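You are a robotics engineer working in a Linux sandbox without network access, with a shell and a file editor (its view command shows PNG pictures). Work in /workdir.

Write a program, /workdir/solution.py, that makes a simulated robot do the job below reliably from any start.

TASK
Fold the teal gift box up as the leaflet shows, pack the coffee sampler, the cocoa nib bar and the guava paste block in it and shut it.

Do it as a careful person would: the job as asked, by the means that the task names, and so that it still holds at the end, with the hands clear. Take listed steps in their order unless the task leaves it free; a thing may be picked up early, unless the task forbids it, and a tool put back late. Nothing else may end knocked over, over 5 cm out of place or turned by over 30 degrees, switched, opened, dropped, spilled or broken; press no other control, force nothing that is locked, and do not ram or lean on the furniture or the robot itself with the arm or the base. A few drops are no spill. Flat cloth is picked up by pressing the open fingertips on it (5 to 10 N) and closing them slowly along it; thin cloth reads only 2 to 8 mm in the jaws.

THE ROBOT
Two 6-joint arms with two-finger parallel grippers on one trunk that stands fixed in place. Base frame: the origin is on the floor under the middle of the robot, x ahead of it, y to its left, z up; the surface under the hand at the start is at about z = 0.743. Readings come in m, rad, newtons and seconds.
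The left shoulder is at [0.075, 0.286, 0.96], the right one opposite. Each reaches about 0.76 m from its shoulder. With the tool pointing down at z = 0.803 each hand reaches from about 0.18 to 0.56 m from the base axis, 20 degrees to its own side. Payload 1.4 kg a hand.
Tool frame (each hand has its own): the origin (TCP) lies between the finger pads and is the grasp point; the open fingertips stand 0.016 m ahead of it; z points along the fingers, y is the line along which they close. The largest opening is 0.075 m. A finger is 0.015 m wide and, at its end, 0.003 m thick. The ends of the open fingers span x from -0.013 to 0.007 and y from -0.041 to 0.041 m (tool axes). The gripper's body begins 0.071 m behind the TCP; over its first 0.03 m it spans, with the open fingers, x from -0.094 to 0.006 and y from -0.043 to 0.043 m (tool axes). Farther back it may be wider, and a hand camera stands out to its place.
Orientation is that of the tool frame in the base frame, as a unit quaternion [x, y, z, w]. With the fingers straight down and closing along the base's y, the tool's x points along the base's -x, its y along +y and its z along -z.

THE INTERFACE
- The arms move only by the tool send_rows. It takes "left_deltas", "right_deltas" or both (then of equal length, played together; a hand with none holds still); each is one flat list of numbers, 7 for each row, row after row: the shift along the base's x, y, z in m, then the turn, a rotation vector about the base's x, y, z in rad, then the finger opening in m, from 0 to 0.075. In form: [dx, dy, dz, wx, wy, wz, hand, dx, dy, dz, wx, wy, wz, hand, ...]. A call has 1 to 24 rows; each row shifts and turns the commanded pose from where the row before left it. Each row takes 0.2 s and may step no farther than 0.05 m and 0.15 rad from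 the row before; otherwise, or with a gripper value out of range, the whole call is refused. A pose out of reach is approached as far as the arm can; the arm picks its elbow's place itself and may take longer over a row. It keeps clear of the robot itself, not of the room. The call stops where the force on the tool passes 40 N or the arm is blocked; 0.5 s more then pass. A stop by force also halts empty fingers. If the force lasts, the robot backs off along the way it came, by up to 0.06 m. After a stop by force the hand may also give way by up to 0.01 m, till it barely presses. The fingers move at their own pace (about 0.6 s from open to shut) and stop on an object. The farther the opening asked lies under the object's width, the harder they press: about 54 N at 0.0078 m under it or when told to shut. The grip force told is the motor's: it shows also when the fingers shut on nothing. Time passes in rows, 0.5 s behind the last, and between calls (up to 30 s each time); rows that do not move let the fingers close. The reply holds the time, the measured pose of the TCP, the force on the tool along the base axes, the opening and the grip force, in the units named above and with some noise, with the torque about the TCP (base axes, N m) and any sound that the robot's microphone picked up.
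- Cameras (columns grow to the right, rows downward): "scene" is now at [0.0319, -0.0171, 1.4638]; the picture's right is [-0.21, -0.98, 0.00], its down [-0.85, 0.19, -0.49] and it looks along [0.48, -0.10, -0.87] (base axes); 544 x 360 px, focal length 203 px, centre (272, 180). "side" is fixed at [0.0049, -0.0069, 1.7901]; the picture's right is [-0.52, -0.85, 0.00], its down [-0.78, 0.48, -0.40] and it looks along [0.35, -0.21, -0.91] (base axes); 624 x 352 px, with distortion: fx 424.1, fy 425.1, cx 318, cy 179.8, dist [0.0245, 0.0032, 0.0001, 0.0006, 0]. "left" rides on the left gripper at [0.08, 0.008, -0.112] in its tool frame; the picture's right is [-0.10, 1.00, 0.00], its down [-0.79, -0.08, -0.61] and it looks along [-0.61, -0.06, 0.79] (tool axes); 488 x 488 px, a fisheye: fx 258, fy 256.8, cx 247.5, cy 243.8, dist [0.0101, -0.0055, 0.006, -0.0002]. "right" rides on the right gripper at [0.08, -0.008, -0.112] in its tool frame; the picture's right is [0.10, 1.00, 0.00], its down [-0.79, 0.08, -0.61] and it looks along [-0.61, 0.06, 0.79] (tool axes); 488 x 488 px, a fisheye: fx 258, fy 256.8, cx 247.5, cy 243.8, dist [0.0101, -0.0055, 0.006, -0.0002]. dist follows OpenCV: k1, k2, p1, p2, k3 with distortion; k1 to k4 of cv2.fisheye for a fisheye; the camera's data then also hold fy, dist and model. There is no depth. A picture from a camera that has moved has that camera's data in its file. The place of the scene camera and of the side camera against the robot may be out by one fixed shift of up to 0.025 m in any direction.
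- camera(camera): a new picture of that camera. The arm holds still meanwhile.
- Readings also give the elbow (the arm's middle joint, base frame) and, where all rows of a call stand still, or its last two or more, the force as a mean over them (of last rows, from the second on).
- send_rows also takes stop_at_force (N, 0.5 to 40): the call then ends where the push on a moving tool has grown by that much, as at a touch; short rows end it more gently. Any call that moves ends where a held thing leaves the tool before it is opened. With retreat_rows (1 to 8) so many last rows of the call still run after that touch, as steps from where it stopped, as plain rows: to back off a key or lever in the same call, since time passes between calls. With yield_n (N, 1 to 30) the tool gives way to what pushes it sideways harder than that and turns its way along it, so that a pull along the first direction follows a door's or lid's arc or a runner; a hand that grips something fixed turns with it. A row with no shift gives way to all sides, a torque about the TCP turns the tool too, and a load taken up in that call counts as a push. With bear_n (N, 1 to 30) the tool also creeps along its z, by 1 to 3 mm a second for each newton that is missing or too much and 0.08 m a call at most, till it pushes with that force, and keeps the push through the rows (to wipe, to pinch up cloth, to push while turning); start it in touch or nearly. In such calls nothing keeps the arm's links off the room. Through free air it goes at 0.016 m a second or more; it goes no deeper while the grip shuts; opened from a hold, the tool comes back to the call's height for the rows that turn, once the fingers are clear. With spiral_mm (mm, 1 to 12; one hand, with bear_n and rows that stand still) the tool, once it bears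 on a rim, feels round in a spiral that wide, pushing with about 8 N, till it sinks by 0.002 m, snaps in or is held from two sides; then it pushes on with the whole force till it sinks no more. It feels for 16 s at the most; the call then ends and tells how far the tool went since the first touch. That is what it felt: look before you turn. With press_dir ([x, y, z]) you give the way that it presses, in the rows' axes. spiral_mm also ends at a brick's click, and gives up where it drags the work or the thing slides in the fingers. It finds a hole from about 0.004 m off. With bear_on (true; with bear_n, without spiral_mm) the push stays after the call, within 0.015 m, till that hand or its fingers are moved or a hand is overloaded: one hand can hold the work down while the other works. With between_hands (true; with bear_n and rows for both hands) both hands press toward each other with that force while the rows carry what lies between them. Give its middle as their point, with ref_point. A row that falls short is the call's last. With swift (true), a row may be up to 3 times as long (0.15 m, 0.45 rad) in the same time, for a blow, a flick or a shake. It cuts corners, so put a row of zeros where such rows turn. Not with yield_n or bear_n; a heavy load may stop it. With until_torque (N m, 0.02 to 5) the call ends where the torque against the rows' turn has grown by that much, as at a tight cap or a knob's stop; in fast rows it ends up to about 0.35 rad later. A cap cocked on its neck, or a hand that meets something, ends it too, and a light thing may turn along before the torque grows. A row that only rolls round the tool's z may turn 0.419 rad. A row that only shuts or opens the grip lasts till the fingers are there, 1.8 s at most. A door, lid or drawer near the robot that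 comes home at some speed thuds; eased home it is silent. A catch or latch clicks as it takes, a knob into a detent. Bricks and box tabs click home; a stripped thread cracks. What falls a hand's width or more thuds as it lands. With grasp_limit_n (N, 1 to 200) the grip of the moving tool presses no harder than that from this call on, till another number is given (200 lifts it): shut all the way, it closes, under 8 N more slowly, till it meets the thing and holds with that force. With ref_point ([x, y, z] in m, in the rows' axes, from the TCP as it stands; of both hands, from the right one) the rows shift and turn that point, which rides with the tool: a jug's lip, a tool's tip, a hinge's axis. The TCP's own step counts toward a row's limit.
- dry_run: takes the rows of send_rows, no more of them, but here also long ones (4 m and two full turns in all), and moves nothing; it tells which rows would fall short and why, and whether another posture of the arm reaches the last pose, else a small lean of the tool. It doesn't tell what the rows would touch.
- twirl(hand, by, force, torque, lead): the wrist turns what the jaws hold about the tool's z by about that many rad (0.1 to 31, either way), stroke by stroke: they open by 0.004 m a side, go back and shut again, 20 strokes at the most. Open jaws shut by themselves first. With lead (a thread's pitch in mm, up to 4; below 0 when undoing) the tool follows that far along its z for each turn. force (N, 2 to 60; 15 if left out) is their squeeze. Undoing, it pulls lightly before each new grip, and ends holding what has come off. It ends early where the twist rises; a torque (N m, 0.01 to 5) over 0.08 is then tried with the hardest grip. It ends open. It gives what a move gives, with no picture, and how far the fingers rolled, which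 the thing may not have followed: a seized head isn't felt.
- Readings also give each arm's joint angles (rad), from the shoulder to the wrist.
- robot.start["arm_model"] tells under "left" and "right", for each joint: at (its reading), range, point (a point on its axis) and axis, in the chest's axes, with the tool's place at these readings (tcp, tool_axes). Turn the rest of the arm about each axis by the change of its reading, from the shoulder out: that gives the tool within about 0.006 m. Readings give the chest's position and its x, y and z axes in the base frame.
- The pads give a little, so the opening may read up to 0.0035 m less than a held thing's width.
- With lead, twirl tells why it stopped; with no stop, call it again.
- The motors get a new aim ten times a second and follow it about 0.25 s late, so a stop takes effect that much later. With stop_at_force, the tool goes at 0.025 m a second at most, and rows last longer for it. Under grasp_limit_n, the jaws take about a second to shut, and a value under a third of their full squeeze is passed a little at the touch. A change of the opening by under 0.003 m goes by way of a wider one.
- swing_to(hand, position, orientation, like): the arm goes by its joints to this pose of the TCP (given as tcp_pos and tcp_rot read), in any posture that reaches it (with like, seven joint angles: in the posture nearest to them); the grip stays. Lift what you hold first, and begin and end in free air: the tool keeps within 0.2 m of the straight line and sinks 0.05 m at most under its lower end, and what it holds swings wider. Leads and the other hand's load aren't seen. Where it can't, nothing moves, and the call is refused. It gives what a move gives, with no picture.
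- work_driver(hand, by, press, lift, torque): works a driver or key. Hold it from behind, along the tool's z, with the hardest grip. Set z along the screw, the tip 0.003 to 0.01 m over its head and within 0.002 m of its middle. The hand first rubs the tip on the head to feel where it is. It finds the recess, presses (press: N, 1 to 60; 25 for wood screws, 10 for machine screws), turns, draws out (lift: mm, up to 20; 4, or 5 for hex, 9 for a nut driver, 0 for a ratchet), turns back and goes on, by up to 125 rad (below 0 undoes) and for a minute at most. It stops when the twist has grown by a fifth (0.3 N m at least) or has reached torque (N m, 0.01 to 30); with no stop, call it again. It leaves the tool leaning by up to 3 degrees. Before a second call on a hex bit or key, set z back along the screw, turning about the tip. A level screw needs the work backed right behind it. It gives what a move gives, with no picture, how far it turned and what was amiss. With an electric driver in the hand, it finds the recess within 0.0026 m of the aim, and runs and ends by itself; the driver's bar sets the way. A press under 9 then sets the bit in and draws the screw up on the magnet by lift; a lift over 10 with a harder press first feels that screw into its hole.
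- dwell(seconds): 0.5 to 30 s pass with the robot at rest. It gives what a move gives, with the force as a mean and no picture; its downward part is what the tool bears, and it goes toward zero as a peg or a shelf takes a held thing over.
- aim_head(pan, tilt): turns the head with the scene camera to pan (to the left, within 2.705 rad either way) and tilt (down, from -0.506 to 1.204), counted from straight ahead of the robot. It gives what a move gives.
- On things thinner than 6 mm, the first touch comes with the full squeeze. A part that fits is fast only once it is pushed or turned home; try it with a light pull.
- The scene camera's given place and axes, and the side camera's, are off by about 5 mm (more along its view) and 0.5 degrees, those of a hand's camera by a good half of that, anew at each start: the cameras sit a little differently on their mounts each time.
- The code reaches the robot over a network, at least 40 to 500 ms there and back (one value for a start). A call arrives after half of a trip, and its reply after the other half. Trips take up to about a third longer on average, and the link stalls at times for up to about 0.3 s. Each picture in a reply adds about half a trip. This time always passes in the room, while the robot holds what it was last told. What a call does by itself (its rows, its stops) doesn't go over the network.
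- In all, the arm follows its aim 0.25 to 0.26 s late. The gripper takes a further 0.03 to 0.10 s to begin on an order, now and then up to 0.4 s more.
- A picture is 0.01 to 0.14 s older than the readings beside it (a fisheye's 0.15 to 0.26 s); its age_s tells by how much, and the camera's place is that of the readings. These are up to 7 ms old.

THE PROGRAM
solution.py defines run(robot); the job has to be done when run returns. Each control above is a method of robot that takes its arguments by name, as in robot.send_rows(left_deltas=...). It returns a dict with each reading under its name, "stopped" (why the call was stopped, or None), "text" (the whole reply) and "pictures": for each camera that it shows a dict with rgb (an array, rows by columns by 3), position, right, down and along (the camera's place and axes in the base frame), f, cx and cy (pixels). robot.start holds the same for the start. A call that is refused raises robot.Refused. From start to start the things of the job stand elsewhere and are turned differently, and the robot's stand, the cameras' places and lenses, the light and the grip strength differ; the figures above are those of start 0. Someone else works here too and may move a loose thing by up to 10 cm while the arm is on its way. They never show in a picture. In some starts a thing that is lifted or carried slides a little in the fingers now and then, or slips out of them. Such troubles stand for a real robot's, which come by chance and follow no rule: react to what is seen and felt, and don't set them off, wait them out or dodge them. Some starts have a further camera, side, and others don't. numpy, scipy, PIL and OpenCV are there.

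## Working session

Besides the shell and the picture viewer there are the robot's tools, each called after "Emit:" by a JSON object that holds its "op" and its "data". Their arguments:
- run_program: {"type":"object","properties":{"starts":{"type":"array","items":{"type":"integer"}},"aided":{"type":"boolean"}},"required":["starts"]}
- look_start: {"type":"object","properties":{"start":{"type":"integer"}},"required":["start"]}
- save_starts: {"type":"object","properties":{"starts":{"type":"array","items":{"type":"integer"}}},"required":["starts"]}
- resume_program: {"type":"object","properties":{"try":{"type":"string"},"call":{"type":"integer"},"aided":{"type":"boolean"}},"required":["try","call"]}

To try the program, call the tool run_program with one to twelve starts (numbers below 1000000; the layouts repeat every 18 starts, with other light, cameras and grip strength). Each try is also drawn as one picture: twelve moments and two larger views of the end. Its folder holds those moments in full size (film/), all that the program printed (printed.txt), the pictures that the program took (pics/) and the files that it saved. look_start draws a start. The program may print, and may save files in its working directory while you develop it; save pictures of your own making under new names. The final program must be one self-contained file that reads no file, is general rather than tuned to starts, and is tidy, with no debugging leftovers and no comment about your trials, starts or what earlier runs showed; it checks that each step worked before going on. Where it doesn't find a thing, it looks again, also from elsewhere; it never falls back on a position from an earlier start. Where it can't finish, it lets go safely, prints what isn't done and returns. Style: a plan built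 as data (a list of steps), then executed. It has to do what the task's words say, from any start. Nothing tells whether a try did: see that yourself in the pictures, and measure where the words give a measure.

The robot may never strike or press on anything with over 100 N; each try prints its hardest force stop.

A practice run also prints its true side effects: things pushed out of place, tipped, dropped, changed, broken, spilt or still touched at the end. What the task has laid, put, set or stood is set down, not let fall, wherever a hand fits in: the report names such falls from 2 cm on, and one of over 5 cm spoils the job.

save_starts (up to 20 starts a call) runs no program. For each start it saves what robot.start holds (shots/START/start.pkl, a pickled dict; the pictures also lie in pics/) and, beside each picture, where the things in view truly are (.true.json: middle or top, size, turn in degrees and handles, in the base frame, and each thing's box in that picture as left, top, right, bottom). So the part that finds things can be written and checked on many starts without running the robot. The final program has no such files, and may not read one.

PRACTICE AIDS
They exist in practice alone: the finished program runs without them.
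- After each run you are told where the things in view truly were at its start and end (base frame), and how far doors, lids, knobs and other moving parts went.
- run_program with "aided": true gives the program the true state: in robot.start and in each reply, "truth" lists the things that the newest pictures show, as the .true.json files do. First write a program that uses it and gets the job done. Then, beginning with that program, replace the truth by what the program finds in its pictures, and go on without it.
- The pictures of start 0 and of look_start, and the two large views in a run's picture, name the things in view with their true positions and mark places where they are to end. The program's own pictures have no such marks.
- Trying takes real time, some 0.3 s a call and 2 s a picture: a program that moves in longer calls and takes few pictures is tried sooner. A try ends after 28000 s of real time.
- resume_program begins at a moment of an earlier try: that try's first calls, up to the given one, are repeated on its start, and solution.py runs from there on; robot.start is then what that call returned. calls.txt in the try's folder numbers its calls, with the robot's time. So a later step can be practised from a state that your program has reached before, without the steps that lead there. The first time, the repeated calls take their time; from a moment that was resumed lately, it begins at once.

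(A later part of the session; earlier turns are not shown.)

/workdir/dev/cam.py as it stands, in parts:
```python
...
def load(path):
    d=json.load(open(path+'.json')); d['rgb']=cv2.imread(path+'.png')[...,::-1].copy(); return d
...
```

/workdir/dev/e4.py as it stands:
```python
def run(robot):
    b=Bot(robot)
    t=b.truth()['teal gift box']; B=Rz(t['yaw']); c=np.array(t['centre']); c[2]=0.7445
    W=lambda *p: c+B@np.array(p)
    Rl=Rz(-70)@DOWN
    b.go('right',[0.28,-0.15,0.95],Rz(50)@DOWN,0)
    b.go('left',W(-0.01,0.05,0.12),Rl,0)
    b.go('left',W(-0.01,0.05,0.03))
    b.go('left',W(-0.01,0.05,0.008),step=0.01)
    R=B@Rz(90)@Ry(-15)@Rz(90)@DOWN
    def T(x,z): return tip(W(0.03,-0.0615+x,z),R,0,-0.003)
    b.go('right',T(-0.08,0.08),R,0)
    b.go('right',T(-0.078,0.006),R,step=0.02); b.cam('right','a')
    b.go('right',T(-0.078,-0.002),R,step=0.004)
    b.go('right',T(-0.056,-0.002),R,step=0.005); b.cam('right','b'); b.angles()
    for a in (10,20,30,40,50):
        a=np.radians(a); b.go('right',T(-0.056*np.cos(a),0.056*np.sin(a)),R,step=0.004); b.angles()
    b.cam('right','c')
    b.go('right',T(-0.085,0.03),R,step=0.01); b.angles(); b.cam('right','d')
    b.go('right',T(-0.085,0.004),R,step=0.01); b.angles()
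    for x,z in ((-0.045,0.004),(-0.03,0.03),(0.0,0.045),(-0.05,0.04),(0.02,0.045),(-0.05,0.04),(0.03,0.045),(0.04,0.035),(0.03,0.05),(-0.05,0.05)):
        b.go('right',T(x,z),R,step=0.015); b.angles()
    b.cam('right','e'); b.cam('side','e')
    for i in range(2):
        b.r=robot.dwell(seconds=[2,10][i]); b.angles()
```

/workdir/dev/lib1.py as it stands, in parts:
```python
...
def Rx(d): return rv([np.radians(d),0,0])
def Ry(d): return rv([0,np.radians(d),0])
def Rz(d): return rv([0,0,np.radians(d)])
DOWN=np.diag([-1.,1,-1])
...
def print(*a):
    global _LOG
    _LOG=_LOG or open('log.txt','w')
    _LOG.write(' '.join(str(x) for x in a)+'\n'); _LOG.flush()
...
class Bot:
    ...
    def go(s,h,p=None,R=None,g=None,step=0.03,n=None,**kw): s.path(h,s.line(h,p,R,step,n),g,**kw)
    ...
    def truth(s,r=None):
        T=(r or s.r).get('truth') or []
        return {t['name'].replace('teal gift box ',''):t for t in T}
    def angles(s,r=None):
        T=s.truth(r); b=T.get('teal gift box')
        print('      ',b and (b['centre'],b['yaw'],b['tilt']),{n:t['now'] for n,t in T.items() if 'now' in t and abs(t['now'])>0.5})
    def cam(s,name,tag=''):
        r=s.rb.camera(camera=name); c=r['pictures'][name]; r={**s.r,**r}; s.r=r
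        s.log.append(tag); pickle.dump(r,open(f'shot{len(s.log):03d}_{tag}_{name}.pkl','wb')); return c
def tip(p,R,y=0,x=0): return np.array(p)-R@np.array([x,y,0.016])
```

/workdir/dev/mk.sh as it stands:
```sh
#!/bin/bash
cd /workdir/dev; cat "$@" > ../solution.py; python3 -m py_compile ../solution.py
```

Emit:
{"op": "run_program", "data": {"starts": [4], "aided": true}}

```text
start 4: the program crashed; ended at 3 s after 1 calls; force stops 0; side effects: none; picture: runs/008_start4/film.png
truly, at the start (base frame, m): teal gift box middle [0.388, -0.04, 0.744], turned -82.0 degrees; coffee sampler middle [0.506, 0.228, 0.753], turned -143.0 degrees; teal gift box inside top [0.392, -0.039, 0.746], turned -82.0 degrees; cocoa nib bar middle [0.626, 0.323, 0.751], turned -95.0 degrees; guava paste block middle [0.291, -0.434, 0.751], turned -54.0 degrees; teal gift box right front ear middle [0.313, -0.174, 0.744], turned to -0.0 degrees (shut 90.0, open 0.0); teal gift box front wall middle [0.295, -0.052, 0.744], turned to 0.0 degrees (shut 90.0, open 0.0); teal gift box right outer wall middle [0.406, -0.169, 0.744], turned to -0.0 degrees (shut 90.0, open 0.0); teal gift box right wall top middle [0.411, -0.205, 0.744], turned to 0.0 degrees (shut 90.0, open 0.0); teal gift box right inner wall middle [0.416, -0.24, 0.744], turned to 0.0 degrees (shut 90.0, open 0.0); teal gift box right back ear middle [0.497, -0.148, 0.744], turned to 0.0 degrees (shut 90.0, open 0.0); teal gift box left front ear middle [0.28, 0.069, 0.744], turned to -0.0 degrees (shut 90.0, open 0.0); teal gift box back wall middle [0.482, -0.026, 0.744], turned to -0.0 degrees (shut 90.0, open 0.0); teal gift box left outer wall middle [0.37, 0.09, 0.745], turned to 0.0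 degrees (shut 90.0, open 0.0); teal gift box left wall top middle [0.365, 0.126, 0.745], turned to 0.0 degrees (shut 90.0, open 0.0); teal gift box left back ear middle [0.463, 0.095, 0.744], turned to 0.0 degrees (shut 90.0, open 0.0)
truly, at the end (base frame, m): teal gift box middle [0.388, -0.04, 0.744], turned -82.0 degrees; coffee sampler middle [0.506, 0.228, 0.753], turned -143.0 degrees; teal gift box inside top [0.392, -0.039, 0.746], turned -82.0 degrees; cocoa nib bar middle [0.626, 0.323, 0.751], turned -95.0 degrees; guava paste block middle [0.291, -0.434, 0.751], turned -54.0 degrees; teal gift box right front ear middle [0.313, -0.174, 0.744], turned to -0.0 degrees (shut 90.0, open 0.0); teal gift box front wall middle [0.295, -0.052, 0.744], turned to 0.0 degrees (shut 90.0, open 0.0); teal gift box right outer wall middle [0.406, -0.169, 0.744], turned to -0.0 degrees (shut 90.0, open 0.0); teal gift box right wall top middle [0.411, -0.205, 0.744], turned to 0.0 degrees (shut 90.0, open 0.0); teal gift box right inner wall middle [0.416, -0.24, 0.744], turned to 0.0 degrees (shut 90.0, open 0.0); teal gift box left front ear middle [0.28, 0.069, 0.744], turned to -0.0 degrees (shut 90.0, open 0.0); teal gift box right back ear middle [0.497, -0.148, 0.744], turned to 0.0 degrees (shut 90.0, open 0.0); teal gift box back wall middle [0.482, -0.026, 0.744], turned to -0.0 degrees (shut 90.0, open 0.0); teal gift box left outer wall middle [0.37, 0.09, 0.745], turned to 0.0 degrees (shut 90.0, open 0.0); teal gift box left wall top middle [0.365, 0.126, 0.745], turned to 0.0 degrees (shut 90.0, open 0.0); teal gift box left back ear middle [0.463, 0.095, 0.744], turned to 0.0 degrees (shut 90.0, open 0.0)
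truly, parts that move: teal gift box right front ear turns from 90 (shut) to 0 (open) degrees: -0 at the start, -0 to -0 on the way, -0 at the end; teal gift box front wall turns from 90 (shut) to 0 (open) degrees: 0 at the start, 0 to 0 on the way, 0 at the end; teal gift box right outer wall turns from 90 (shut) to 0 (open) degrees: -0 at the start, -0 to -0 on the way, -0 at the end; teal gift box right wall top turns from 90 (shut) to 0 (open) degrees: 0 at the start, 0 to 0 on the way, 0 at the end; teal gift box right inner wall turns from 90 (shut) to 0 (open) degrees: 0 at the start, 0 to 0 on the way, 0 at the end; teal gift box right back ear turns from 90 (shut) to 0 (open) degrees: 0 at the start, 0 to 0 on the way, 0 at the end; teal gift box left front ear turns from 90 (shut) to 0 (open) degrees: -0 at the start, -0 to -0 on the way, -0 at the end; teal gift box back wall turns from 90 (shut) to 0 (open) degrees: -0 at the start, -0 to -0 on the way, -0 at the end
Traceback (most recent call last):
  File "solution.py", line 94, in run
    b.go('left',W(-0.01,0.05,0.12),Rl,0)
    ~~~~^^^^^^^^^^^^^^^^^^^^^^^^^^^^^^^^
  File "solution.py", line 62, in go
    def go(s,h,p=None,R=None,g=None,step=0.03,n=None,**kw): s.path(h,s.line(h,p,R,step,n),g,**kw)
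                                                            ~~~~~~^^^^^^^^^^^^^^^^^^^^^^^^^^^^^^^
  File "solution.py", line 70, in path
    s.r=s.rb.send_rows(**{h+'_deltas':s.rows(h,P[i:i+24],g,comp)},**kw)
                                      ~~~~~~^^^^^^^^^^^^^^^^^^^^
  File "solution.py", line 52, in rows
    if m<0.02: raise RuntimeError(f'{h} out of reach {P[0]} {q} {m}')
               ^^^^^^^^^^^^^^^^^^^^^^^^^^^^^^^^^^^^^^^^^^^^^^^^^^^^^^
RuntimeError: left out of reach [0.4303 0.0056 0.8693] [ 0.712   1.1994  0.3962  1.5459  1.5718 -0.4451] -0.010947956911886658
```

```bash
cd /workdir/dev; d=$(ls -d ../runs/* | tail -1); cut -c1-300 $d/log.txt; python3 v.py - 3 1
```

```text
t=3 r [ 0.28 -0.15  0.95] err [-1.3  0.9  0.5] [ 0.5 -0.  -0.1] F [5.2, 2.5, 1.9] Traceback (most recent call last):
  File "/workdir/dev/v.py", line 27, in <module>
    cv2.imwrite('/workdir/pics/a.png',mont(ims,cols)[...,::-1])
                                      ~~~~^^^^^^^^^^
  File "/workdir/dev/v.py", line 4, in mont
    H=max(i.shape[0] for i in ims);W=max(i.shape[1] for i in ims)
ValueError: max() iterable argument is empty
```

View /workdir/pics/a.png

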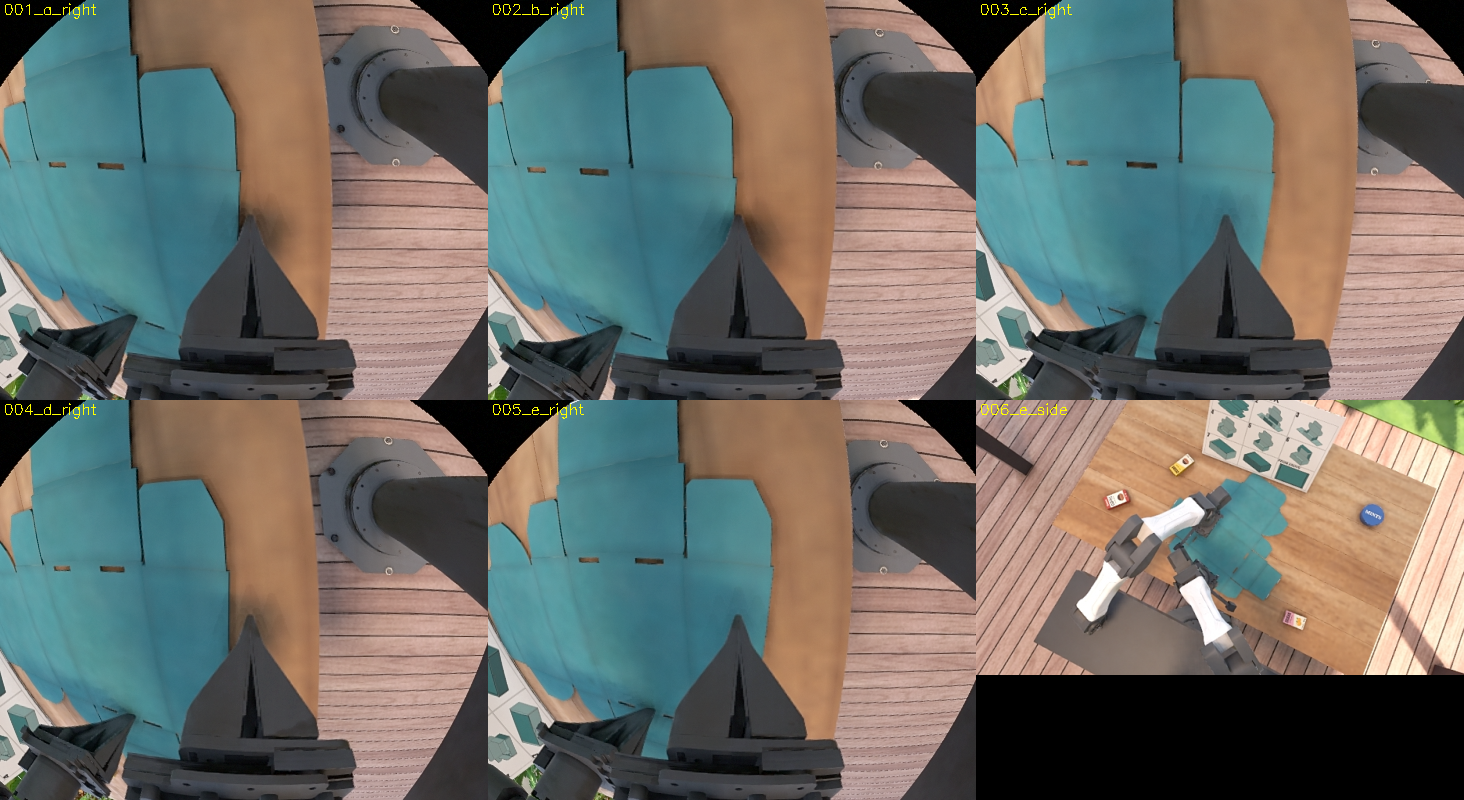

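```bash
cd /workdir/dev; cat > stub.py <<'E'
import sys,pickle,json,glob,os,runpy,numpy as np
from scipy.spatial.transform import Rotation as Rot
s=int(sys.argv[1]); st=pickle.load(open(f'/workdir/shots/{s}/start.pkl','rb'))
th={}
for f in glob.glob(f'/workdir/shots/{s}/pics/*.true.json'):
    for t in json.load(open(f))['things']: th.setdefault(t['name'],t)
st['truth']=list(th.values())
class R:
    Refused=RuntimeError
    start=st
    def __init__(s): s.r=dict(st); s.r['text']=''
    def send_rows(s,**k):
        s.r=dict(s.r)
        for h in('left','right'):
            if h+'_deltas' in k:
                D=np.reshape(k[h+'_deltas'],(-1,7)); p=np.array(s.r[h+'_tcp_pos']); q=Rot.from_quat(s.r[h+'_tcp_rot'])
                assert len(D)<=24
                for d in D:
                    assert np.linalg.norm(d[:3])<=.05 and np.linalg.norm(d[3:6])<=.15,d
                    p=p+d[:3]; q=Rot.from_rotvec(d[3:6])*q
                s.r[h+'_tcp_pos']=list(p); s.r[h+'_tcp_rot']=list(q.as_quat()); s.r['time']+=.2*len(D)+.7
        return s.r
    def camera(s,camera): return {'pictures':{camera:st['pictures'][camera]}}
    def dwell(s,seconds): return s.r
    def aim_head(s,**k): return s.r
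    def dry_run(s,**k): return {'text':''}
os.makedirs('/tmp/stub',exist_ok=True); os.chdir('/tmp/stub'); r=R()
runpy.run_path('/workdir/solution.py')['run'](r); print('ok',r.r['time'])
E
sed -i 's/Rl=Rz(-70)@DOWN/Rl=Rz(-75)@Ry(-30)@DOWN/' e4.py; ./mk.sh lib1.py e4.py; python3 stub.py 4
```

```text
ok 41.30000000000001
```

Emit:
{"op": "run_program", "data": {"starts": [4], "aided": true}}

```text
start 4: the program ran to its end; ended at 67 s after 33 calls; force stops 0; side effects: giftbox is still touched; picture: runs/009_start4/film.png
truly, at the start (base frame, m): teal gift box middle [0.388, -0.04, 0.744], turned -82.0 degrees; coffee sampler middle [0.506, 0.228, 0.753], turned -143.0 degrees; teal gift box inside top [0.392, -0.039, 0.746], turned -82.0 degrees; cocoa nib bar middle [0.626, 0.323, 0.751], turned -95.0 degrees; guava paste block middle [0.291, -0.434, 0.751], turned -54.0 degrees; teal gift box right front ear middle [0.313, -0.174, 0.744], turned to -0.0 degrees (shut 90.0, open 0.0); teal gift box front wall middle [0.295, -0.052, 0.744], turned to 0.0 degrees (shut 90.0, open 0.0); teal gift box right outer wall middle [0.406, -0.169, 0.744], turned to -0.0 degrees (shut 90.0, open 0.0); teal gift box right wall top middle [0.411, -0.205, 0.744], turned to 0.0 degrees (shut 90.0, open 0.0); teal gift box right inner wall middle [0.416, -0.24, 0.744], turned to 0.0 degrees (shut 90.0, open 0.0); teal gift box right back ear middle [0.497, -0.148, 0.744], turned to 0.0 degrees (shut 90.0, open 0.0); teal gift box left front ear middle [0.28, 0.069, 0.744], turned to -0.0 degrees (shut 90.0, open 0.0); teal gift box back wall middle [0.482, -0.026, 0.744], turned to -0.0 degrees (shut 90.0, open 0.0); teal gift box left outer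 wall middle [0.37, 0.09, 0.745], turned to 0.0 degrees (shut 90.0, open 0.0); teal gift box left wall top middle [0.365, 0.126, 0.745], turned to 0.0 degrees (shut 90.0, open 0.0); teal gift box left back ear middle [0.463, 0.095, 0.744], turned to 0.0 degrees (shut 90.0, open 0.0)
truly, at the end (base frame, m): teal gift box middle [0.39, -0.041, 0.744], turned -82.0 degrees; coffee sampler middle [0.506, 0.228, 0.753], turned -143.0 degrees; teal gift box inside top [0.394, -0.041, 0.746], turned -82.0 degrees; cocoa nib bar middle [0.626, 0.323, 0.751], turned -95.0 degrees; guava paste block middle [0.291, -0.434, 0.751], turned -54.0 degrees; teal gift box back wall middle [0.484, -0.028, 0.744], turned to 0.0 degrees (shut 90.0, open 0.0); teal gift box front wall middle [0.298, -0.054, 0.745], turned to -0.0 degrees (shut 90.0, open 0.0); teal gift box right front ear middle [0.316, -0.175, 0.745], turned to 0.0 degrees (shut 90.0, open 0.0); teal gift box left back ear middle [0.465, 0.093, 0.745], turned to 0.0 degrees (shut 90.0, open 0.0); teal gift box left outer wall middle [0.372, 0.089, 0.745], turned to 0.0 degrees (shut 90.0, open 0.0); teal gift box right back ear middle [0.499, -0.149, 0.744], turned to 0.0 degrees (shut 90.0, open 0.0); teal gift box lid middle [0.575, -0.015, 0.745], turned to -0.0 degrees (shut 90.0, open 0.0); teal gift box right outer wall middle [0.409, -0.171, 0.745], turned to 0.0 degrees (shut 90.0, open 0.0); teal gift box left wall top middle [0.367, 0.124, 0.745], turned to -0.0 degrees (shut 90.0, open 0.0); teal gift box left front ear middle [0.282, 0.067, 0.745], turned to 0.0 degrees (shut 90.0, open 0.0); teal gift box left lid wing middle [0.56, 0.095, 0.745], turned to -0.0 degrees (shut 90.0, open 0.0)
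truly, parts that move: teal gift box right front ear turns from 90 (shut) to 0 (open) degrees: -0 at the start, -0 to -0 on the way, 0 at the end; teal gift box front wall turns from 90 (shut) to 0 (open) degrees: 0 at the start, 0 to 0 on the way, -0 at the end; teal gift box right outer wall turns from 90 (shut) to 0 (open) degrees: -0 at the start, -0 to -0 on the way, 0 at the end; teal gift box right wall top turns from 90 (shut) to 0 (open) degrees: 0 at the start, 0 to 0 on the way, -0 at the end; teal gift box right inner wall turns from 90 (shut) to 0 (open) degrees: 0 at the start, 0 to 0 on the way, 0 at the end; teal gift box right back ear turns from 90 (shut) to 0 (open) degrees: 0 at the start, 0 to 0 on the way, 0 at the end; teal gift box left front ear turns from 90 (shut) to 0 (open) degrees: -0 at the start, -0 to -0 on the way, 0 at the end; teal gift box back wall turns from 90 (shut) to 0 (open) degrees: -0 at the start, -0 to -0 on the way, 0 at the end
```

```bash
cd /workdir/dev; d=$(ls -d ../runs/* | tail -1); cut -c1-300 $d/log.txt; python3 v.py - 3 1
```

```text
t=3 r [ 0.28 -0.15  0.95] err [-0.7  1.4  0.5] [ 0.4  0.2 -0.2] F [0.3, 0.1, 0.1] 
t=8 l [ 0.436 -0.023  0.864] err [ 1.7 -1.8 -0.4] [-0.3  0.  -0. ] F [0.6, -0.4, 0.4] 
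t=10 l [ 0.436 -0.023  0.775] err [-3.  -0.7 -3.7] [-0.1  0.4 -0.1] F [-0.9, 0.8, 2.8] 
t=11 l [ 0.436 -0.023  0.753] err [-3.4 -0.5  8.8] [-0.1  0.4 -0.1] F [-4.3, 2.0, 8.2] 
t=14 r [ 0.248 -0.093  0.84 ] err [-2.  -1.7 -2.8] [-0.6  0.2 -0.4] F [2.7, 0.6, 3.5] 
t=16 r [ 0.25  -0.093  0.766] err [-2.4 -3.2 -2.4] [-0.7  0.3 -0.3] F [-0.6, 0.6, 2.7] 
t=18 r [ 0.25  -0.093  0.758] err [-2.  -3.7  2.8] [-1.   0.4 -0.3] F [-2.8, 0.0, 9.4] 
t=20 r [ 0.272 -0.09   0.758] err [-21.5  -6.8   2.8] [-1.9  4.6 -0.1] F [-8.6, -2.1, 12.2] 
       ([0.388, -0.04, 0.744], -82.0, 0) {}
t=23 r [ 0.273 -0.089  0.77 ] err [-4.7  1.9  1.3] [ 0.2  1.2 -0.4] F [-1.3, 1.5, -2.1] 
       ([0.388, -0.04, 0.744], -82.0, 0) {}
t=25 r [ 0.275 -0.089  0.779] err [-1.9  4.3  0.9] [ 0.8  0.6 -0. ] F [-1.4, -0.6, -2.8] 
       ([0.388, -0.04, 0.744], -82.0, 0) {}
t=26 r [ 0.28  -0.089  0.788] err [-1.8  3.1  0.9] [ 0.7  0.5 -0.1] F [-1.7, 0.3, -3.1] 
       ([0.388, -0.04, 0.744], -82.0, 0) {}
t=28 r [ 0.285 -0.088  0.796] err [-1.5  2.2  0.4] [ 0.6  0.5 -0.1] F [-0.8, 1.1, -2.6] 
       ([0.389, -0.04, 0.744], -82.0, 0) {}
t=30 r [ 0.292 -0.087  0.803] err [-1.6  1.7  1.3] [ 0.4  0.4 -0.1] F [-1.2, 0.7, -4.9] 
       ([0.389, -0.04, 0.744], -82.0, 0) {}
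t=33 r [ 0.243 -0.094  0.79 ] err [ 0.1 -0.9  1.5] [-0.2  0.1  0.1] F [2.5, 1.7, -2.1] 
       ([0.389, -0.04, 0.744], -82.0, 0) {}
t=35 r [ 0.243 -0.094  0.764] err [-2.4 -3.2 -1.8] [-0.6  0.3  0.1] F [0.3, -1.1, 2.5] 
       ([0.389, -0.04, 0.744], -82.0, 0) {}
t=37 r [ 0.283 -0.088  0.764] err [-10.5  -3.   -0.3] [-1.1  2.2  0.1] F [-5.7, -2.5, 4.2] 
       ([0.39, -0.041, 0.745], -82.0, 0) {}
t=38 r [ 0.298 -0.086  0.79 ] err [-0.5  2.9  2.9] [ 0.6  0.2 -0.1] F [-1.9, -0.7, -3.1] 
       ([0.39, -0.041, 0.745], -82.0, 0) {}
t=40 r [ 0.328 -0.082  0.805] err [-6.2 -0.8 -4. ] [-0.2  0.3 -0.2] F [-3.5, -4.3, 0.4] ['right hand out of reach, approached as far as the arm can: row 3 (row 3: the arm would meet the other arm; short by 0.006 m and 0.0 rad)']
       ([0.39, -0.041, 0.745], -82.0, 0) {}
t=42 r [ 0.278 -0.089  0.8  ] err [ 1.3 -0.3 -1.3] [-0.1  0.5  0.1] F [4.8, 5.0, -2.6] 
       ([0.39, -0.041, 0.745], -82.0, 0) {}
t=43 r [ 0.347 -0.079  0.805] err [-26.7  -4.   -5.6] [-0.4  0.9  0.5] F [-3.3, -2.1, 0.7] ['right hand out of reach, approached as far as the arm can: row 4 (row 4: the arm would meet the other arm; short by 0.013 m and 0.0 rad)']
       ([0.39, -0.041, 0.745], -82.0, 0) {}
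t=45 r [ 0.278 -0.089  0.8  ] err [ 0.9 -0.8 -0.9] [-0.1  0.3 -0.3] F [2.4, 1.0, -0.2] 
       ([0.39, -0.041, 0.745], -82.0, 0) {}
t=47 r [ 0.357 -0.078  0.805] err [-37.3  -5.2  -5.6] [-0.2  0.8 -0.4] F [-3.6, -2.2, 0.0] ['right hand out of reach, approached as far as the arm can: row 4 (row 4: the arm would meet the other arm; short by 0.011 m and 0.0 rad)']
       ([0.39, -0.041, 0.745], -82.0, 0) {}
t=48 r [ 0.367 -0.076  0.795] err [-46.4  -6.9   4.3] [-0.3  0.9 -0.5] F [-3.2, -0.6, 1.5] ['right hand out of reach, approached as far as the arm can: row 1 (row 1: the arm would meet the other arm; short by 0.013 m and 0.017 rad)']
       ([0.39, -0.041, 0.744], -82.0, 0) {}
t=49 r [ 0.357 -0.078  0.81 ] err [-36.5  -5.5 -10.7] [-0.3  0.7 -0.5] F [-3.3, -1.9, 1.0] ['right hand out of reach, approached as far as the arm can: row 1 (row 1: the arm would meet the other arm; short by 0.013 m and 0.017 rad)']
       ([0.39, -0.041, 0.744], -82.0, 0) {}
t=51 r [ 0.278 -0.089  0.81 ] err [-0.3 -0.7 -1.8] [-0.2  0.6  0.4] F [2.8, 2.8, -2.0] 
       ([0.39, -0.041, 0.744], -82.0, 0) {}
       ([0.39, -0.041, 0.744], -82.0, 0) {}
       ([0.39, -0.041, 0.744], -82.0, 0) {}
```

View /workdir/pics/a.png

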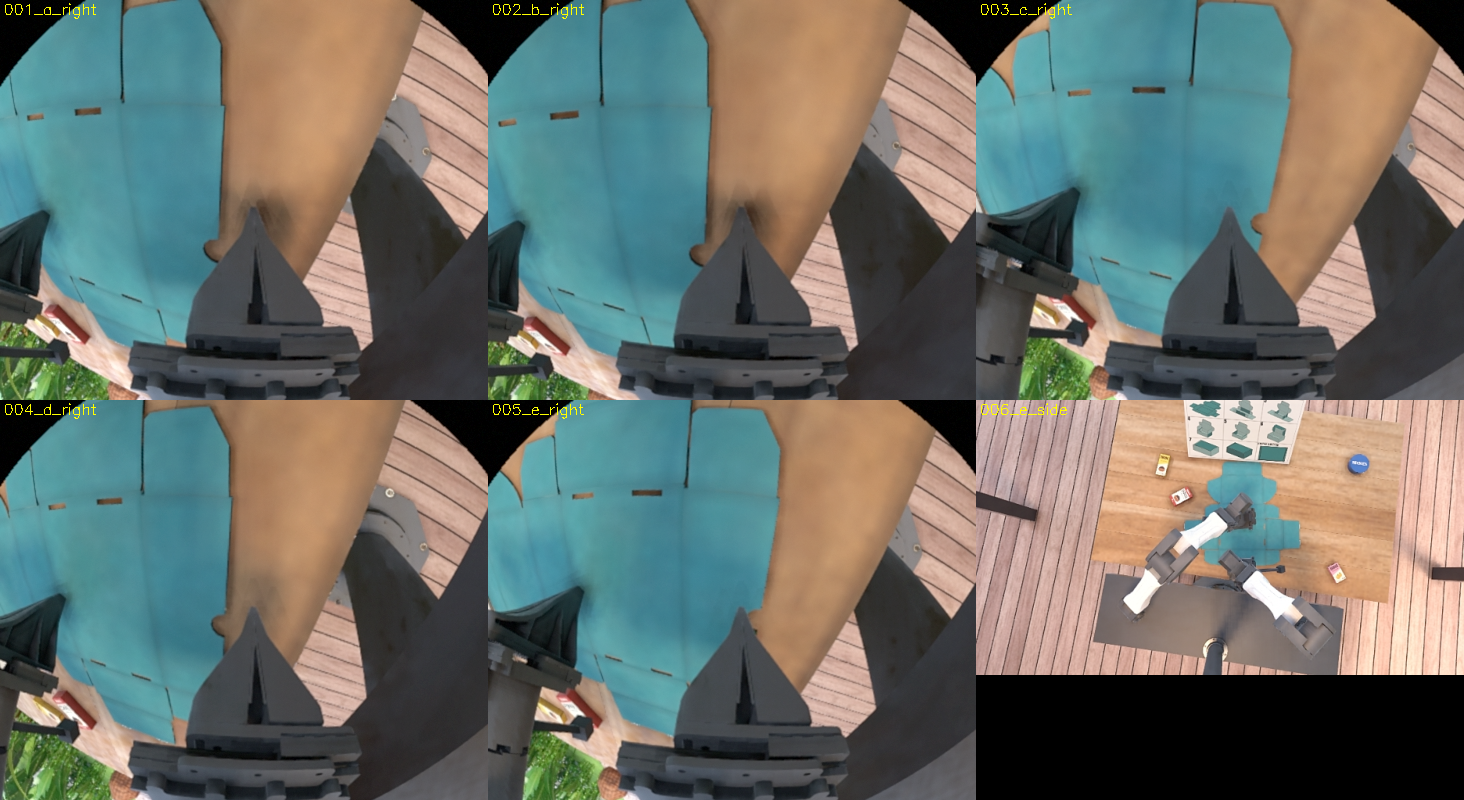

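```bash
cd /workdir/dev; sed -i 's/^DEAD=.*/DEAD=np.array([4,12,9,7,7,4])*1e-3/' lib1.py; cat > e5.py <<'E'
def run(robot):
    b=Bot(robot)
    t=b.truth()['teal gift box']; B=Rz(t['yaw']); c=np.array(t['centre']); c[2]=0.7445
    W=lambda *p: c+B@np.array(p)
    Rl=Rz(-60)@Ry(-30)@DOWN
    R=B@Rz(90)@Rx(20)@DOWN
    b.go('right',[0.36,-0.25,0.88],R,0)
    for name,y,hx,L in (('ear',0.085,0.095,0.055),('side',0.0,0.098,0.134)):
        b.go('left',tip(W(-0.04,y,0.05),Rl),Rl,0)
        b.go('left',tip(W(-0.04,y,-0.008),Rl),step=0.01)
        def T(x,z): return tip(W(hx-x,y,z),R,0,-0.003)
        b.go('right',T(-L-0.008,0.04),R,0)
        b.go('right',T(-L-0.008,-0.004),R,step=0.006); b.cam('right','a')
        b.go('right',T(-L+0.016,-0.004),R,step=0.005,comp=0)
        b.go('right',T(-L+0.016,0.016),R,step=0.001,comp=0); b.angles()
        for a in (20,35,50,70):
            a=np.radians(a); r=L-0.014; b.go('right',T(-r*np.cos(a),(r+0.01)*np.sin(a)),R,step=0.004); b.angles()
        b.cam('right','c')
        b.go('right',T(-L-0.02,0.03),R,step=0.01); b.angles(); b.cam('right','d')
        b.go('right',T(-L-0.02,0.004),R,step=0.01); b.angles()
        if name=='ear': pts=((-0.035,0.004),(-0.025,0.025),(0.0,0.04),(-0.05,0.04),(0.02,0.04),(-0.04,0.04),(0.03,0.04),(0.04,0.025),(0.045,0.012),(0.03,0.05),(-0.05,0.06))
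        else: pts=((-0.10,0.01),(-0.05,0.025),(-0.01,0.045),(0.005,0.045),(-0.06,0.04),(-0.1,0.06))
        for x,z in pts:
            b.go('right',T(x,z),R,step=0.012); b.angles()
        b.cam('right','e')
        b.r=robot.dwell(seconds=5); b.angles()
        b.go('right',T(-0.16,0.1)); b.go('left',tip(W(-0.04,y,0.05),Rl))
E
./mk.sh lib1.py e5.py; python3 stub.py 9
```

```text
ok 87.2
```

Emit:
{"op": "run_program", "data": {"starts": [9], "aided": true}}

```text
start 9: the program ran to its end; ended at 94 s after 56 calls; force stops 0; side effects: none; picture: runs/010_start9/film.png
truly, at the start (base frame, m): teal gift box middle [0.366, -0.004, 0.744], turned -89.0 degrees; coffee sampler middle [0.4, 0.327, 0.753], turned 143.0 degrees; teal gift box inside top [0.37, -0.004, 0.746], turned -89.0 degrees; cocoa nib bar middle [0.624, 0.332, 0.751], turned 88.0 degrees; guava paste block middle [0.538, -0.268, 0.751], turned -2.0 degrees; teal gift box right front ear middle [0.276, -0.128, 0.744], turned to -0.0 degrees (shut 90.0, open 0.0); teal gift box front wall middle [0.273, -0.006, 0.744], turned to 0.0 degrees (shut 90.0, open 0.0); teal gift box left front ear middle [0.272, 0.117, 0.744], turned to -0.0 degrees (shut 90.0, open 0.0); teal gift box left wall top middle [0.364, 0.163, 0.744], turned to 0.0 degrees (shut 90.0, open 0.0); teal gift box left outer wall middle [0.364, 0.127, 0.744], turned to 0.0 degrees (shut 90.0, open 0.0); teal gift box left inner wall middle [0.363, 0.198, 0.744], turned to 0.0 degrees (shut 90.0, open 0.0); teal gift box right outer wall middle [0.369, -0.135, 0.744], turned to 0.0 degrees (shut 90.0, open 0.0); teal gift box right wall top middle [0.369, -0.171, 0.744], turned to 0.0 degrees (shut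 90.0, open 0.0); teal gift box right inner wall middle [0.37, -0.206, 0.744], turned to 0.0 degrees (shut 90.0, open 0.0); teal gift box left back ear middle [0.457, 0.12, 0.744], turned to 0.0 degrees (shut 90.0, open 0.0); teal gift box right back ear middle [0.461, -0.125, 0.744], turned to 0.0 degrees (shut 90.0, open 0.0)
truly, at the end (base frame, m): teal gift box middle [0.37, -0.007, 0.744], turned -89.0 degrees; coffee sampler middle [0.4, 0.327, 0.753], turned 143.0 degrees; teal gift box inside top [0.374, -0.007, 0.746], turned -89.0 degrees; cocoa nib bar middle [0.624, 0.332, 0.751], turned 88.0 degrees; guava paste block middle [0.538, -0.268, 0.751], turned -2.0 degrees; teal gift box left outer wall middle [0.368, 0.124, 0.745], turned to 0.0 degrees (shut 90.0, open 0.0); teal gift box front wall middle [0.276, -0.008, 0.745], turned to 0.2 degrees (shut 90.0, open 0.0); teal gift box left wall top middle [0.367, 0.16, 0.745], turned to -0.0 degrees (shut 90.0, open 0.0); teal gift box left front ear middle [0.275, 0.114, 0.745], turned to -0.0 degrees (shut 90.0, open 0.0); teal gift box right inner wall middle [0.373, -0.209, 0.746], turned to 0.6 degrees (shut 90.0, open 0.0); teal gift box back wall middle [0.464, -0.005, 0.745], turned to 0.0 degrees (shut 90.0, open 0.0); teal gift box left back ear middle [0.461, 0.117, 0.745], turned to 0.1 degrees (shut 90.0, open 0.0); teal gift box right wall top middle [0.372, -0.173, 0.745], turned to 0.8 degrees (shut 90.0, open 0.0); teal gift box left inner wall middle [0.367, 0.195, 0.745], turned to -0.0 degrees (shut 90.0, open 0.0); teal gift box right outer wall middle [0.372, -0.138, 0.745], turned to 0.5 degrees (shut 90.0, open 0.0); teal gift box right front ear middle [0.279, -0.13, 0.745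], turned to 0.1 degrees (shut 90.0, open 0.0)
truly, parts that move: teal gift box right front ear turns from 90 (shut) to 0 (open) degrees: -0 at the start, -0 to 0.1 on the way, 0.1 at the end; teal gift box front wall turns from 90 (shut) to 0 (open) degrees: 0 at the start, 0 to 0.3 on the way, 0.2 at the end; teal gift box left front ear turns from 90 (shut) to 0 (open) degrees: -0 at the start, -0 to -0 on the way, -0 at the end; teal gift box left wall top turns from 90 (shut) to 0 (open) degrees: 0 at the start, 0 to 0 on the way, -0 at the end; teal gift box left outer wall turns from 90 (shut) to 0 (open) degrees: 0 at the start, 0 to 0 on the way, 0 at the end; teal gift box left inner wall turns from 90 (shut) to 0 (open) degrees: 0 at the start, 0 to 0 on the way, -0 at the end; teal gift box right outer wall turns from 90 (shut) to 0 (open) degrees: 0 at the start, 0 to 0.5 on the way, 0.5 at the end; teal gift box right wall top turns from 90 (shut) to 0 (open) degrees: 0 at the start, 0 to 0.8 on the way, 0.8 at the end
```

```bash
cd /workdir/dev; d=$(ls -d ../runs/* | tail -1); cut -c1-300 $d/log.txt; python3 v.py - 4 0.8
```

```text
t=2 r [ 0.36 -0.25  0.88] err [-0.5  0.1  0.3] [-0.3  0.2 -0. ] F [-5.1, 1.5, -0.5] 
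t=5 l [0.446 0.044 0.808] err [-1.4  1.4  0.1] [0.1 0.4 0.1] F [-4.3, 1.3, 1.1] 
t=7 l [0.446 0.044 0.75 ] err [ 0.6 -0.1 16. ] [-0.8 -0.   0.1] F [-1.6, 1.3, 10.1] 
t=9 r [ 0.451 -0.166  0.8  ] err [1.2 0.8 0.9] [ 0.2 -0.3  0.2] F [-10.1, -0.8, 1.4] 
t=11 r [ 0.451 -0.166  0.756] err [-1.5  1.   4.2] [0.  0.2 0.1] F [0.1, -0.9, 3.2] 
t=13 r [ 0.45  -0.142  0.756] err [ -1.7 -16.1   4.6] [-1.8  0.6 -0.5] F [-3.4, -5.1, 3.9] 
t=17 r [ 0.45  -0.142  0.776] err [ -3.7 -15.8 -12.3] [-2.8  1.1 -0.3] F [-1.3, -3.0, -2.0] 
       ([0.368, -0.005, 0.745], -89.0, 0) {}
t=18 r [ 0.45  -0.142  0.777] err [-0.3 -1.2 -3. ] [-1.1  0.4  0.5] F [0.1, -0.2, -2.6] 
       ([0.368, -0.005, 0.745], -89.0, 0) {}
t=20 r [ 0.45  -0.137  0.789] err [-0.9 -1.9 -3.4] [-1.   0.3 -0. ] F [-1.6, -0.6, -3.1] 
       ([0.368, -0.005, 0.745], -89.0, 0) {}
t=21 r [ 0.45  -0.129  0.799] err [-0.  -2.  -2.5] [-0.9  0.1 -0.1] F [-3.8, -0.9, -1.8] 
       ([0.368, -0.005, 0.745], -89.0, 0) {}
t=22 r [ 0.45  -0.117  0.807] err [ 0.4 -0.7 -1.6] [-0.7  0.   0.1] F [-0.4, -0.4, -2.4] 
       ([0.368, -0.005, 0.745], -89.0, 0) {}
t=24 r [ 0.451 -0.178  0.79 ] err [-1.7 -0.8 -2.5] [-0.2  0.3 -0.2] F [0.8, 1.3, 1.5] 
       ([0.368, -0.005, 0.745], -89.0, 0) {}
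t=26 r [ 0.451 -0.178  0.764] err [-0.6 -0.5  1.7] [-0.2  0.2  0.1] F [-0.6, 0.2, 2.0] 
       ([0.368, -0.005, 0.745], -89.0, 0) {}
t=27 r [ 0.45  -0.138  0.764] err [-0.1 -0.2  1.4] [0.2 0.1 0.2] F [-6.0, -1.1, 2.4] 
       ([0.368, -0.005, 0.745], -89.0, 0) {}
t=28 r [ 0.45  -0.128  0.785] err [-1.2 -0.3 -0.6] [-0.2  0.8  0.4] F [3.5, 0.2, -3.7] 
       ([0.368, -0.005, 0.745], -89.0, 0) {}
t=29 r [ 0.45  -0.103  0.8  ] err [-0.5  0.1 -0.3] [-0.1  0.6  0.4] F [-5.4, -1.3, -1.8] 
       ([0.368, -0.005, 0.745], -89.0, 0) {}
t=31 r [ 0.451 -0.153  0.8  ] err [-2.6  0.8 -2.6] [-0.3  0.9  0.1] F [5.0, 1.5, -1.7] 
       ([0.368, -0.005, 0.745], -89.0, 0) {}
t=33 r [ 0.449 -0.083  0.8  ] err [-3.8 -0.5  2.9] [0.  0.3 0.5] F [-6.9, -2.2, 0.9] 
       ([0.368, -0.005, 0.745], -89.0, 0) {}
t=35 r [ 0.45  -0.143  0.8  ] err [-2.3 -1.3 -1.9] [-0.2  0.8 -0.1] F [5.6, 1.4, -1.5] 
       ([0.368, -0.005, 0.745], -89.0, 0) {}
t=36 r [ 0.449 -0.073  0.8  ] err [0.5 1.  1.8] [ 0.2 -0.2  0.4] F [-7.0, -2.2, 1.0] 
       ([0.368, -0.005, 0.745], -89.0, 0) {}
t=37 r [ 0.449 -0.063  0.785] err [1.2 0.6 3.3] [ 0.2 -0.3  0.5] F [-6.4, -3.1, 1.3] 
       ([0.368, -0.005, 0.745], -89.0, 0) {}
t=38 r [ 0.449 -0.058  0.772] err [1.2 1.1 3.2] [ 0.2 -0.3  0.5] F [-3.3, -1.7, 0.8] 
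       ([0.368, -0.005, 0.745], -89.0, 0) {}
t=40 r [ 0.449 -0.073  0.81 ] err [-1.5 -0.9 -2.8] [-0.3  0.6 -0.1] F [3.7, 1.6, -2.6] 
       ([0.368, -0.005, 0.745], -89.0, 0) {}
t=42 r [ 0.451 -0.153  0.82 ] err [-2.4  0.  -1.5] [-0.3  0.6  0. ] F [2.7, 1.4, 0.1] 
       ([0.369, -0.005, 0.745], -89.0, 0) {}
       ([0.369, -0.006, 0.745], -89.0, 0) {}
t=49 r [ 0.453 -0.263  0.86 ] err [-1.6 -2.8  0.8] [-0.2  0.2 -0.3] F [-3.1, 0.7, -2.1] 
t=50 l [0.446 0.044 0.808] err [-0.7 -0.1 -0.1] [-0.7  0.9  0.1] F [-1.6, 0.8, -2.7] 
t=51 l [0.361 0.043 0.808] err [-0.1 -0.8 -0.5] [ 0.4  0.2 -0.3] F [6.2, -3.1, -1.9] 
t=53 l [0.361 0.043 0.75 ] err [ 0.2 -0.2 15.7] [0.2 0.2 0. ] F [-6.2, 6.1, 19.1] 
t=54 r [ 0.367 -0.249  0.8  ] err [-2.3 -1.6 -1.5] [0.  0.3 0.6] F [5.0, -2.4, 0.0] 
t=56 r [ 0.367 -0.249  0.756] err [-2.   0.1  3.5] [0.  0.3 0.3] F [0.6, -0.9, 5.2] 
t=58 r [ 0.367 -0.225  0.756] err [ -1.5 -20.5   3.6] [-3.3  0.8 -0.4] F [0.3, -7.3, 4.7] 
t=63 r [ 0.367 -0.225  0.776] err [-1.7 -3.9 -4.1] [-1.   0.3  0.5] F [3.5, -0.9, -3.6] 
       ([0.369, -0.006, 0.744], -89.0, 0) {'right inner wall': 0.6, 'right wall top': 0.8}
t=65 r [ 0.367 -0.22   0.804] err [-0.3 -1.1  1.4] [-0.4  0.2  0.3] F [0.7, -1.3, -3.3] 
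       ([0.369, -0.006, 0.744], -89.0, 0) {'right inner wall': 0.6, 'right wall top': 0.8}
t=67 r [ 0.367 -0.206  0.834] err [ 0.1 -0.5  1. ] [-0.3 -0.   0.4] F [4.5, -1.1, -3.1] 
       ([0.369, -0.006, 0.744], -89.0, 0) {'right inner wall': 0.6, 'right wall top': 0.8}
t=70 r [ 0.366 -0.185  0.859] err [-1.7 -0.3  0.9] [-0.1  0.2  0.4] F [-0.5, -1.7, -3.0] 
       ([0.369, -0.006, 0.744], -89.0, 0) {'right inner wall': 0.6, 'right wall top': 0.8}
t=72 r [ 0.366 -0.149  0.882] err [-0.8  1.   2.1] [0.  0.2 0.4] F [-2.7, -1.4, -2.9] 
       ([0.369, -0.006, 0.744], -89.0, 0) {'right wall top': 0.8, 'right inner wall': 0.6}
t=76 r [ 0.367 -0.261  0.79 ] err [-3.  -0.4  0.7] [-0.4  0.5  0. ] F [-0.4, 0.4, 2.4] 
       ([0.369, -0.006, 0.744], -89.0, 0) {'right inner wall': 0.6, 'right wall top': 0.8}
t=77 r [ 0.367 -0.261  0.764] err [-2.3 -2.6  1.2] [-0.4  0.5  0. ] F [-0.4, 0.6, 1.6] 
       ([0.369, -0.006, 0.744], -89.0, 0) {'right inner wall': 0.6, 'right wall top': 0.8}
t=79 r [ 0.367 -0.207  0.77 ] err [-3.2 -0.5  0.6] [-0.1  0.5  0.2] F [4.6, -1.6, -2.6] 
       ([0.37, -0.006, 0.744], -89.0, 0) {'right inner wall': 0.6, 'right wall top': 0.8}
t=80 r [ 0.366 -0.158  0.785] err [-1.7 -0.5  0.4] [0.  0.1 0.5] F [0.8, -0.3, -3.8] 
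       ([0.37, -0.006, 0.744], -89.0, 0) {'right wall top': 0.8, 'right inner wall': 0.6}
t=82 r [ 0.365 -0.118  0.805] err [-1.8 -1.   1.2] [0.  0.2 0.5] F [0.0, -0.9, -4.0] 
       ([0.37, -0.006, 0.744], -89.0, 0) {'right wall top': 0.8, 'right inner wall': 0.6}
t=83 r [ 0.365 -0.103  0.805] err [1.1 0.7 3.1] [ 0.2 -0.4  0.4] F [-6.9, -3.1, 1.3] 
       ([0.37, -0.006, 0.744], -89.0, 0) {'right wall top': 0.8, 'right inner wall': 0.6}
t=85 r [ 0.366 -0.167  0.8  ] err [-3.  -0.7  0.7] [0.  0.2 0.3] F [0.8, 0.7, -1.2] 
       ([0.37, -0.006, 0.744], -89.0, 0) {'right wall top': 0.8, 'right inner wall': 0.6}
t=86 r [ 0.367 -0.207  0.82 ] err [ 0.7 -0.2  3.4] [ 0.  -0.1  0. ] F [1.7, 0.7, -1.7] 
       ([0.37, -0.006, 0.744], -89.0, 0) {'right inner wall': 0.6, 'right wall top': 0.8}
       ([0.37, -0.007, 0.744], -89.0, 0) {'right inner wall': 0.6, 'right wall top': 0.8}
t=93 r [ 0.368 -0.267  0.86 ] err [-0.9  1.   1.3] [-0.1  0.2  0.4] F [0.0, -0.5, -3.3] 
t=94 l [0.361 0.043 0.808] err [-0.3  0.9 -2.5] [0.2 0.3 0.1] F [0.4, -1.4, -3.7] 
```

View /workdir/pics/a.png

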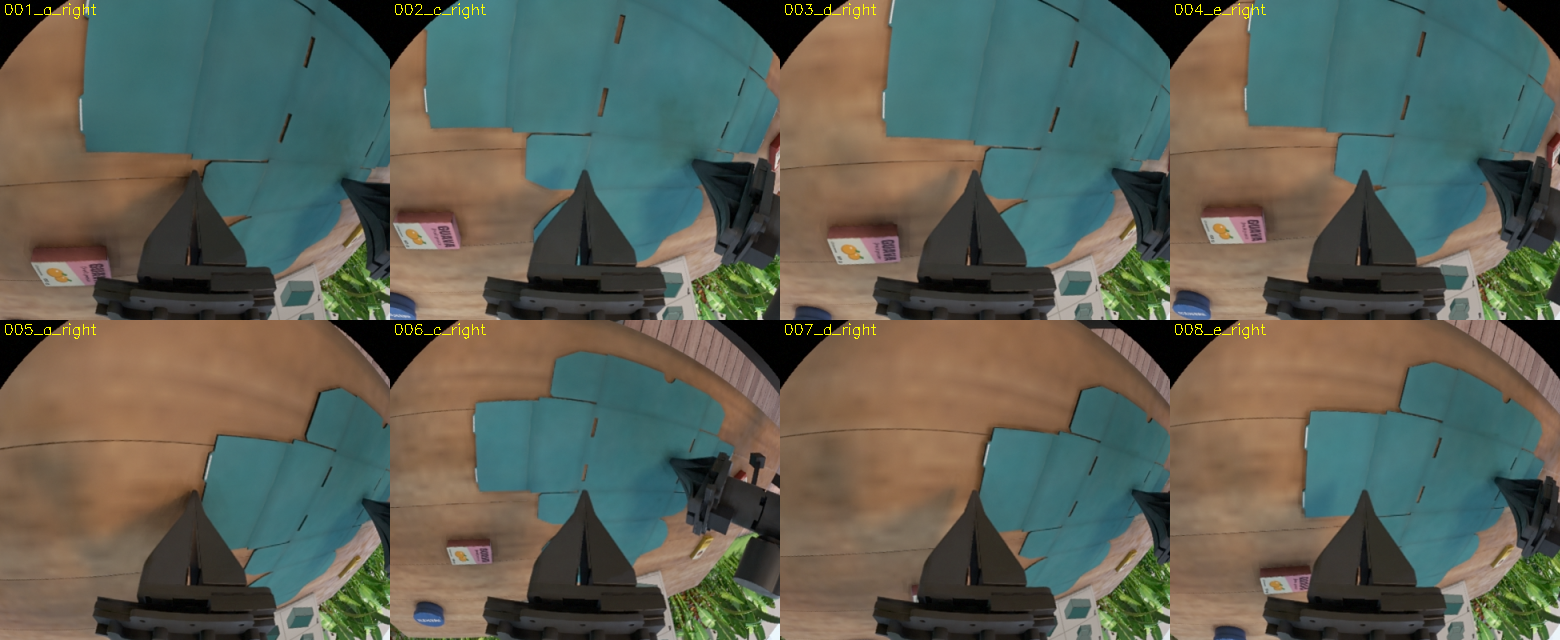

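```bash
cd /workdir/dev; cat > e5.py <<'E'
def run(robot):
    b=Bot(robot)
    t=b.truth()['teal gift box']; B=Rz(t['yaw']); c=np.array(t['centre']); c[2]=0.7445
    W=lambda *p: c+B@np.array(p)
    Rl=Rz(-60)@Ry(-30)@DOWN
    R=B@Rz(90)@Rx(22)@DOWN
    b.go('right',[0.36,-0.25,0.88],R,0.05)
    for name,y,hx,L,nm in (('ear',0.085,0.095,0.055,'right back ear'),('side',0.0,0.098,0.134,'right outer wall')):
        b.go('left',tip(W(-0.075,y,0.05),Rl),Rl,0)
        b.go('left',tip(W(-0.075,y,-0.003),Rl),step=0.01)
        def T(x,z): return tip(W(hx-x,y,z),R,-0.025,-0.003)
        b.go('right',T(-L-0.008,0.04),R)
        b.go('right',T(-L-0.008,-0.002),R,step=0.006); b.cam('right','a')
        b.go('right',T(-L+0.016,-0.002),R,step=0.005,comp=0)
        b.go('right',T(-L+0.016,0.026),R,step=0.0015,comp=0); b.angles()
        for a in (35,50,70):
            a=np.radians(a); r=L-0.016; b.go('right',T(-r*np.cos(a),(r+0.012)*np.sin(a)),R,step=0.004,comp=0); b.angles()
        b.cam('right','c')
        if b.truth().get(nm,{'now':9})['now']<3: continue
        b.go('right',T(-L-0.02,0.03),R,step=0.01); b.angles(); b.cam('right','d')
        b.go('right',T(-L-0.02,0.004),R,step=0.01); b.angles()
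        if name=='ear': pts=((-0.035,0.004),(-0.025,0.025),(0.0,0.04),(-0.03,0.04),(0.02,0.04),(-0.02,0.04),(0.03,0.04),(0.04,0.025),(0.045,0.012),(0.03,0.05),(-0.01,0.06))
        else: pts=((-0.10,0.01),(-0.05,0.025),(-0.01,0.045),(0.005,0.045),(-0.06,0.04),(-0.1,0.06))
        for x,z in pts:
            b.go('right',T(x,z),R,step=0.012); b.angles()
        b.cam('right','e')
        b.r=robot.dwell(seconds=3); b.angles()
        b.go('right',T(-0.16,0.1)); b.go('left',tip(W(-0.075,y,0.05),Rl))
E
./mk.sh lib1.py e5.py; python3 stub.py 9
```

```text
ok 44.49999999999999
```

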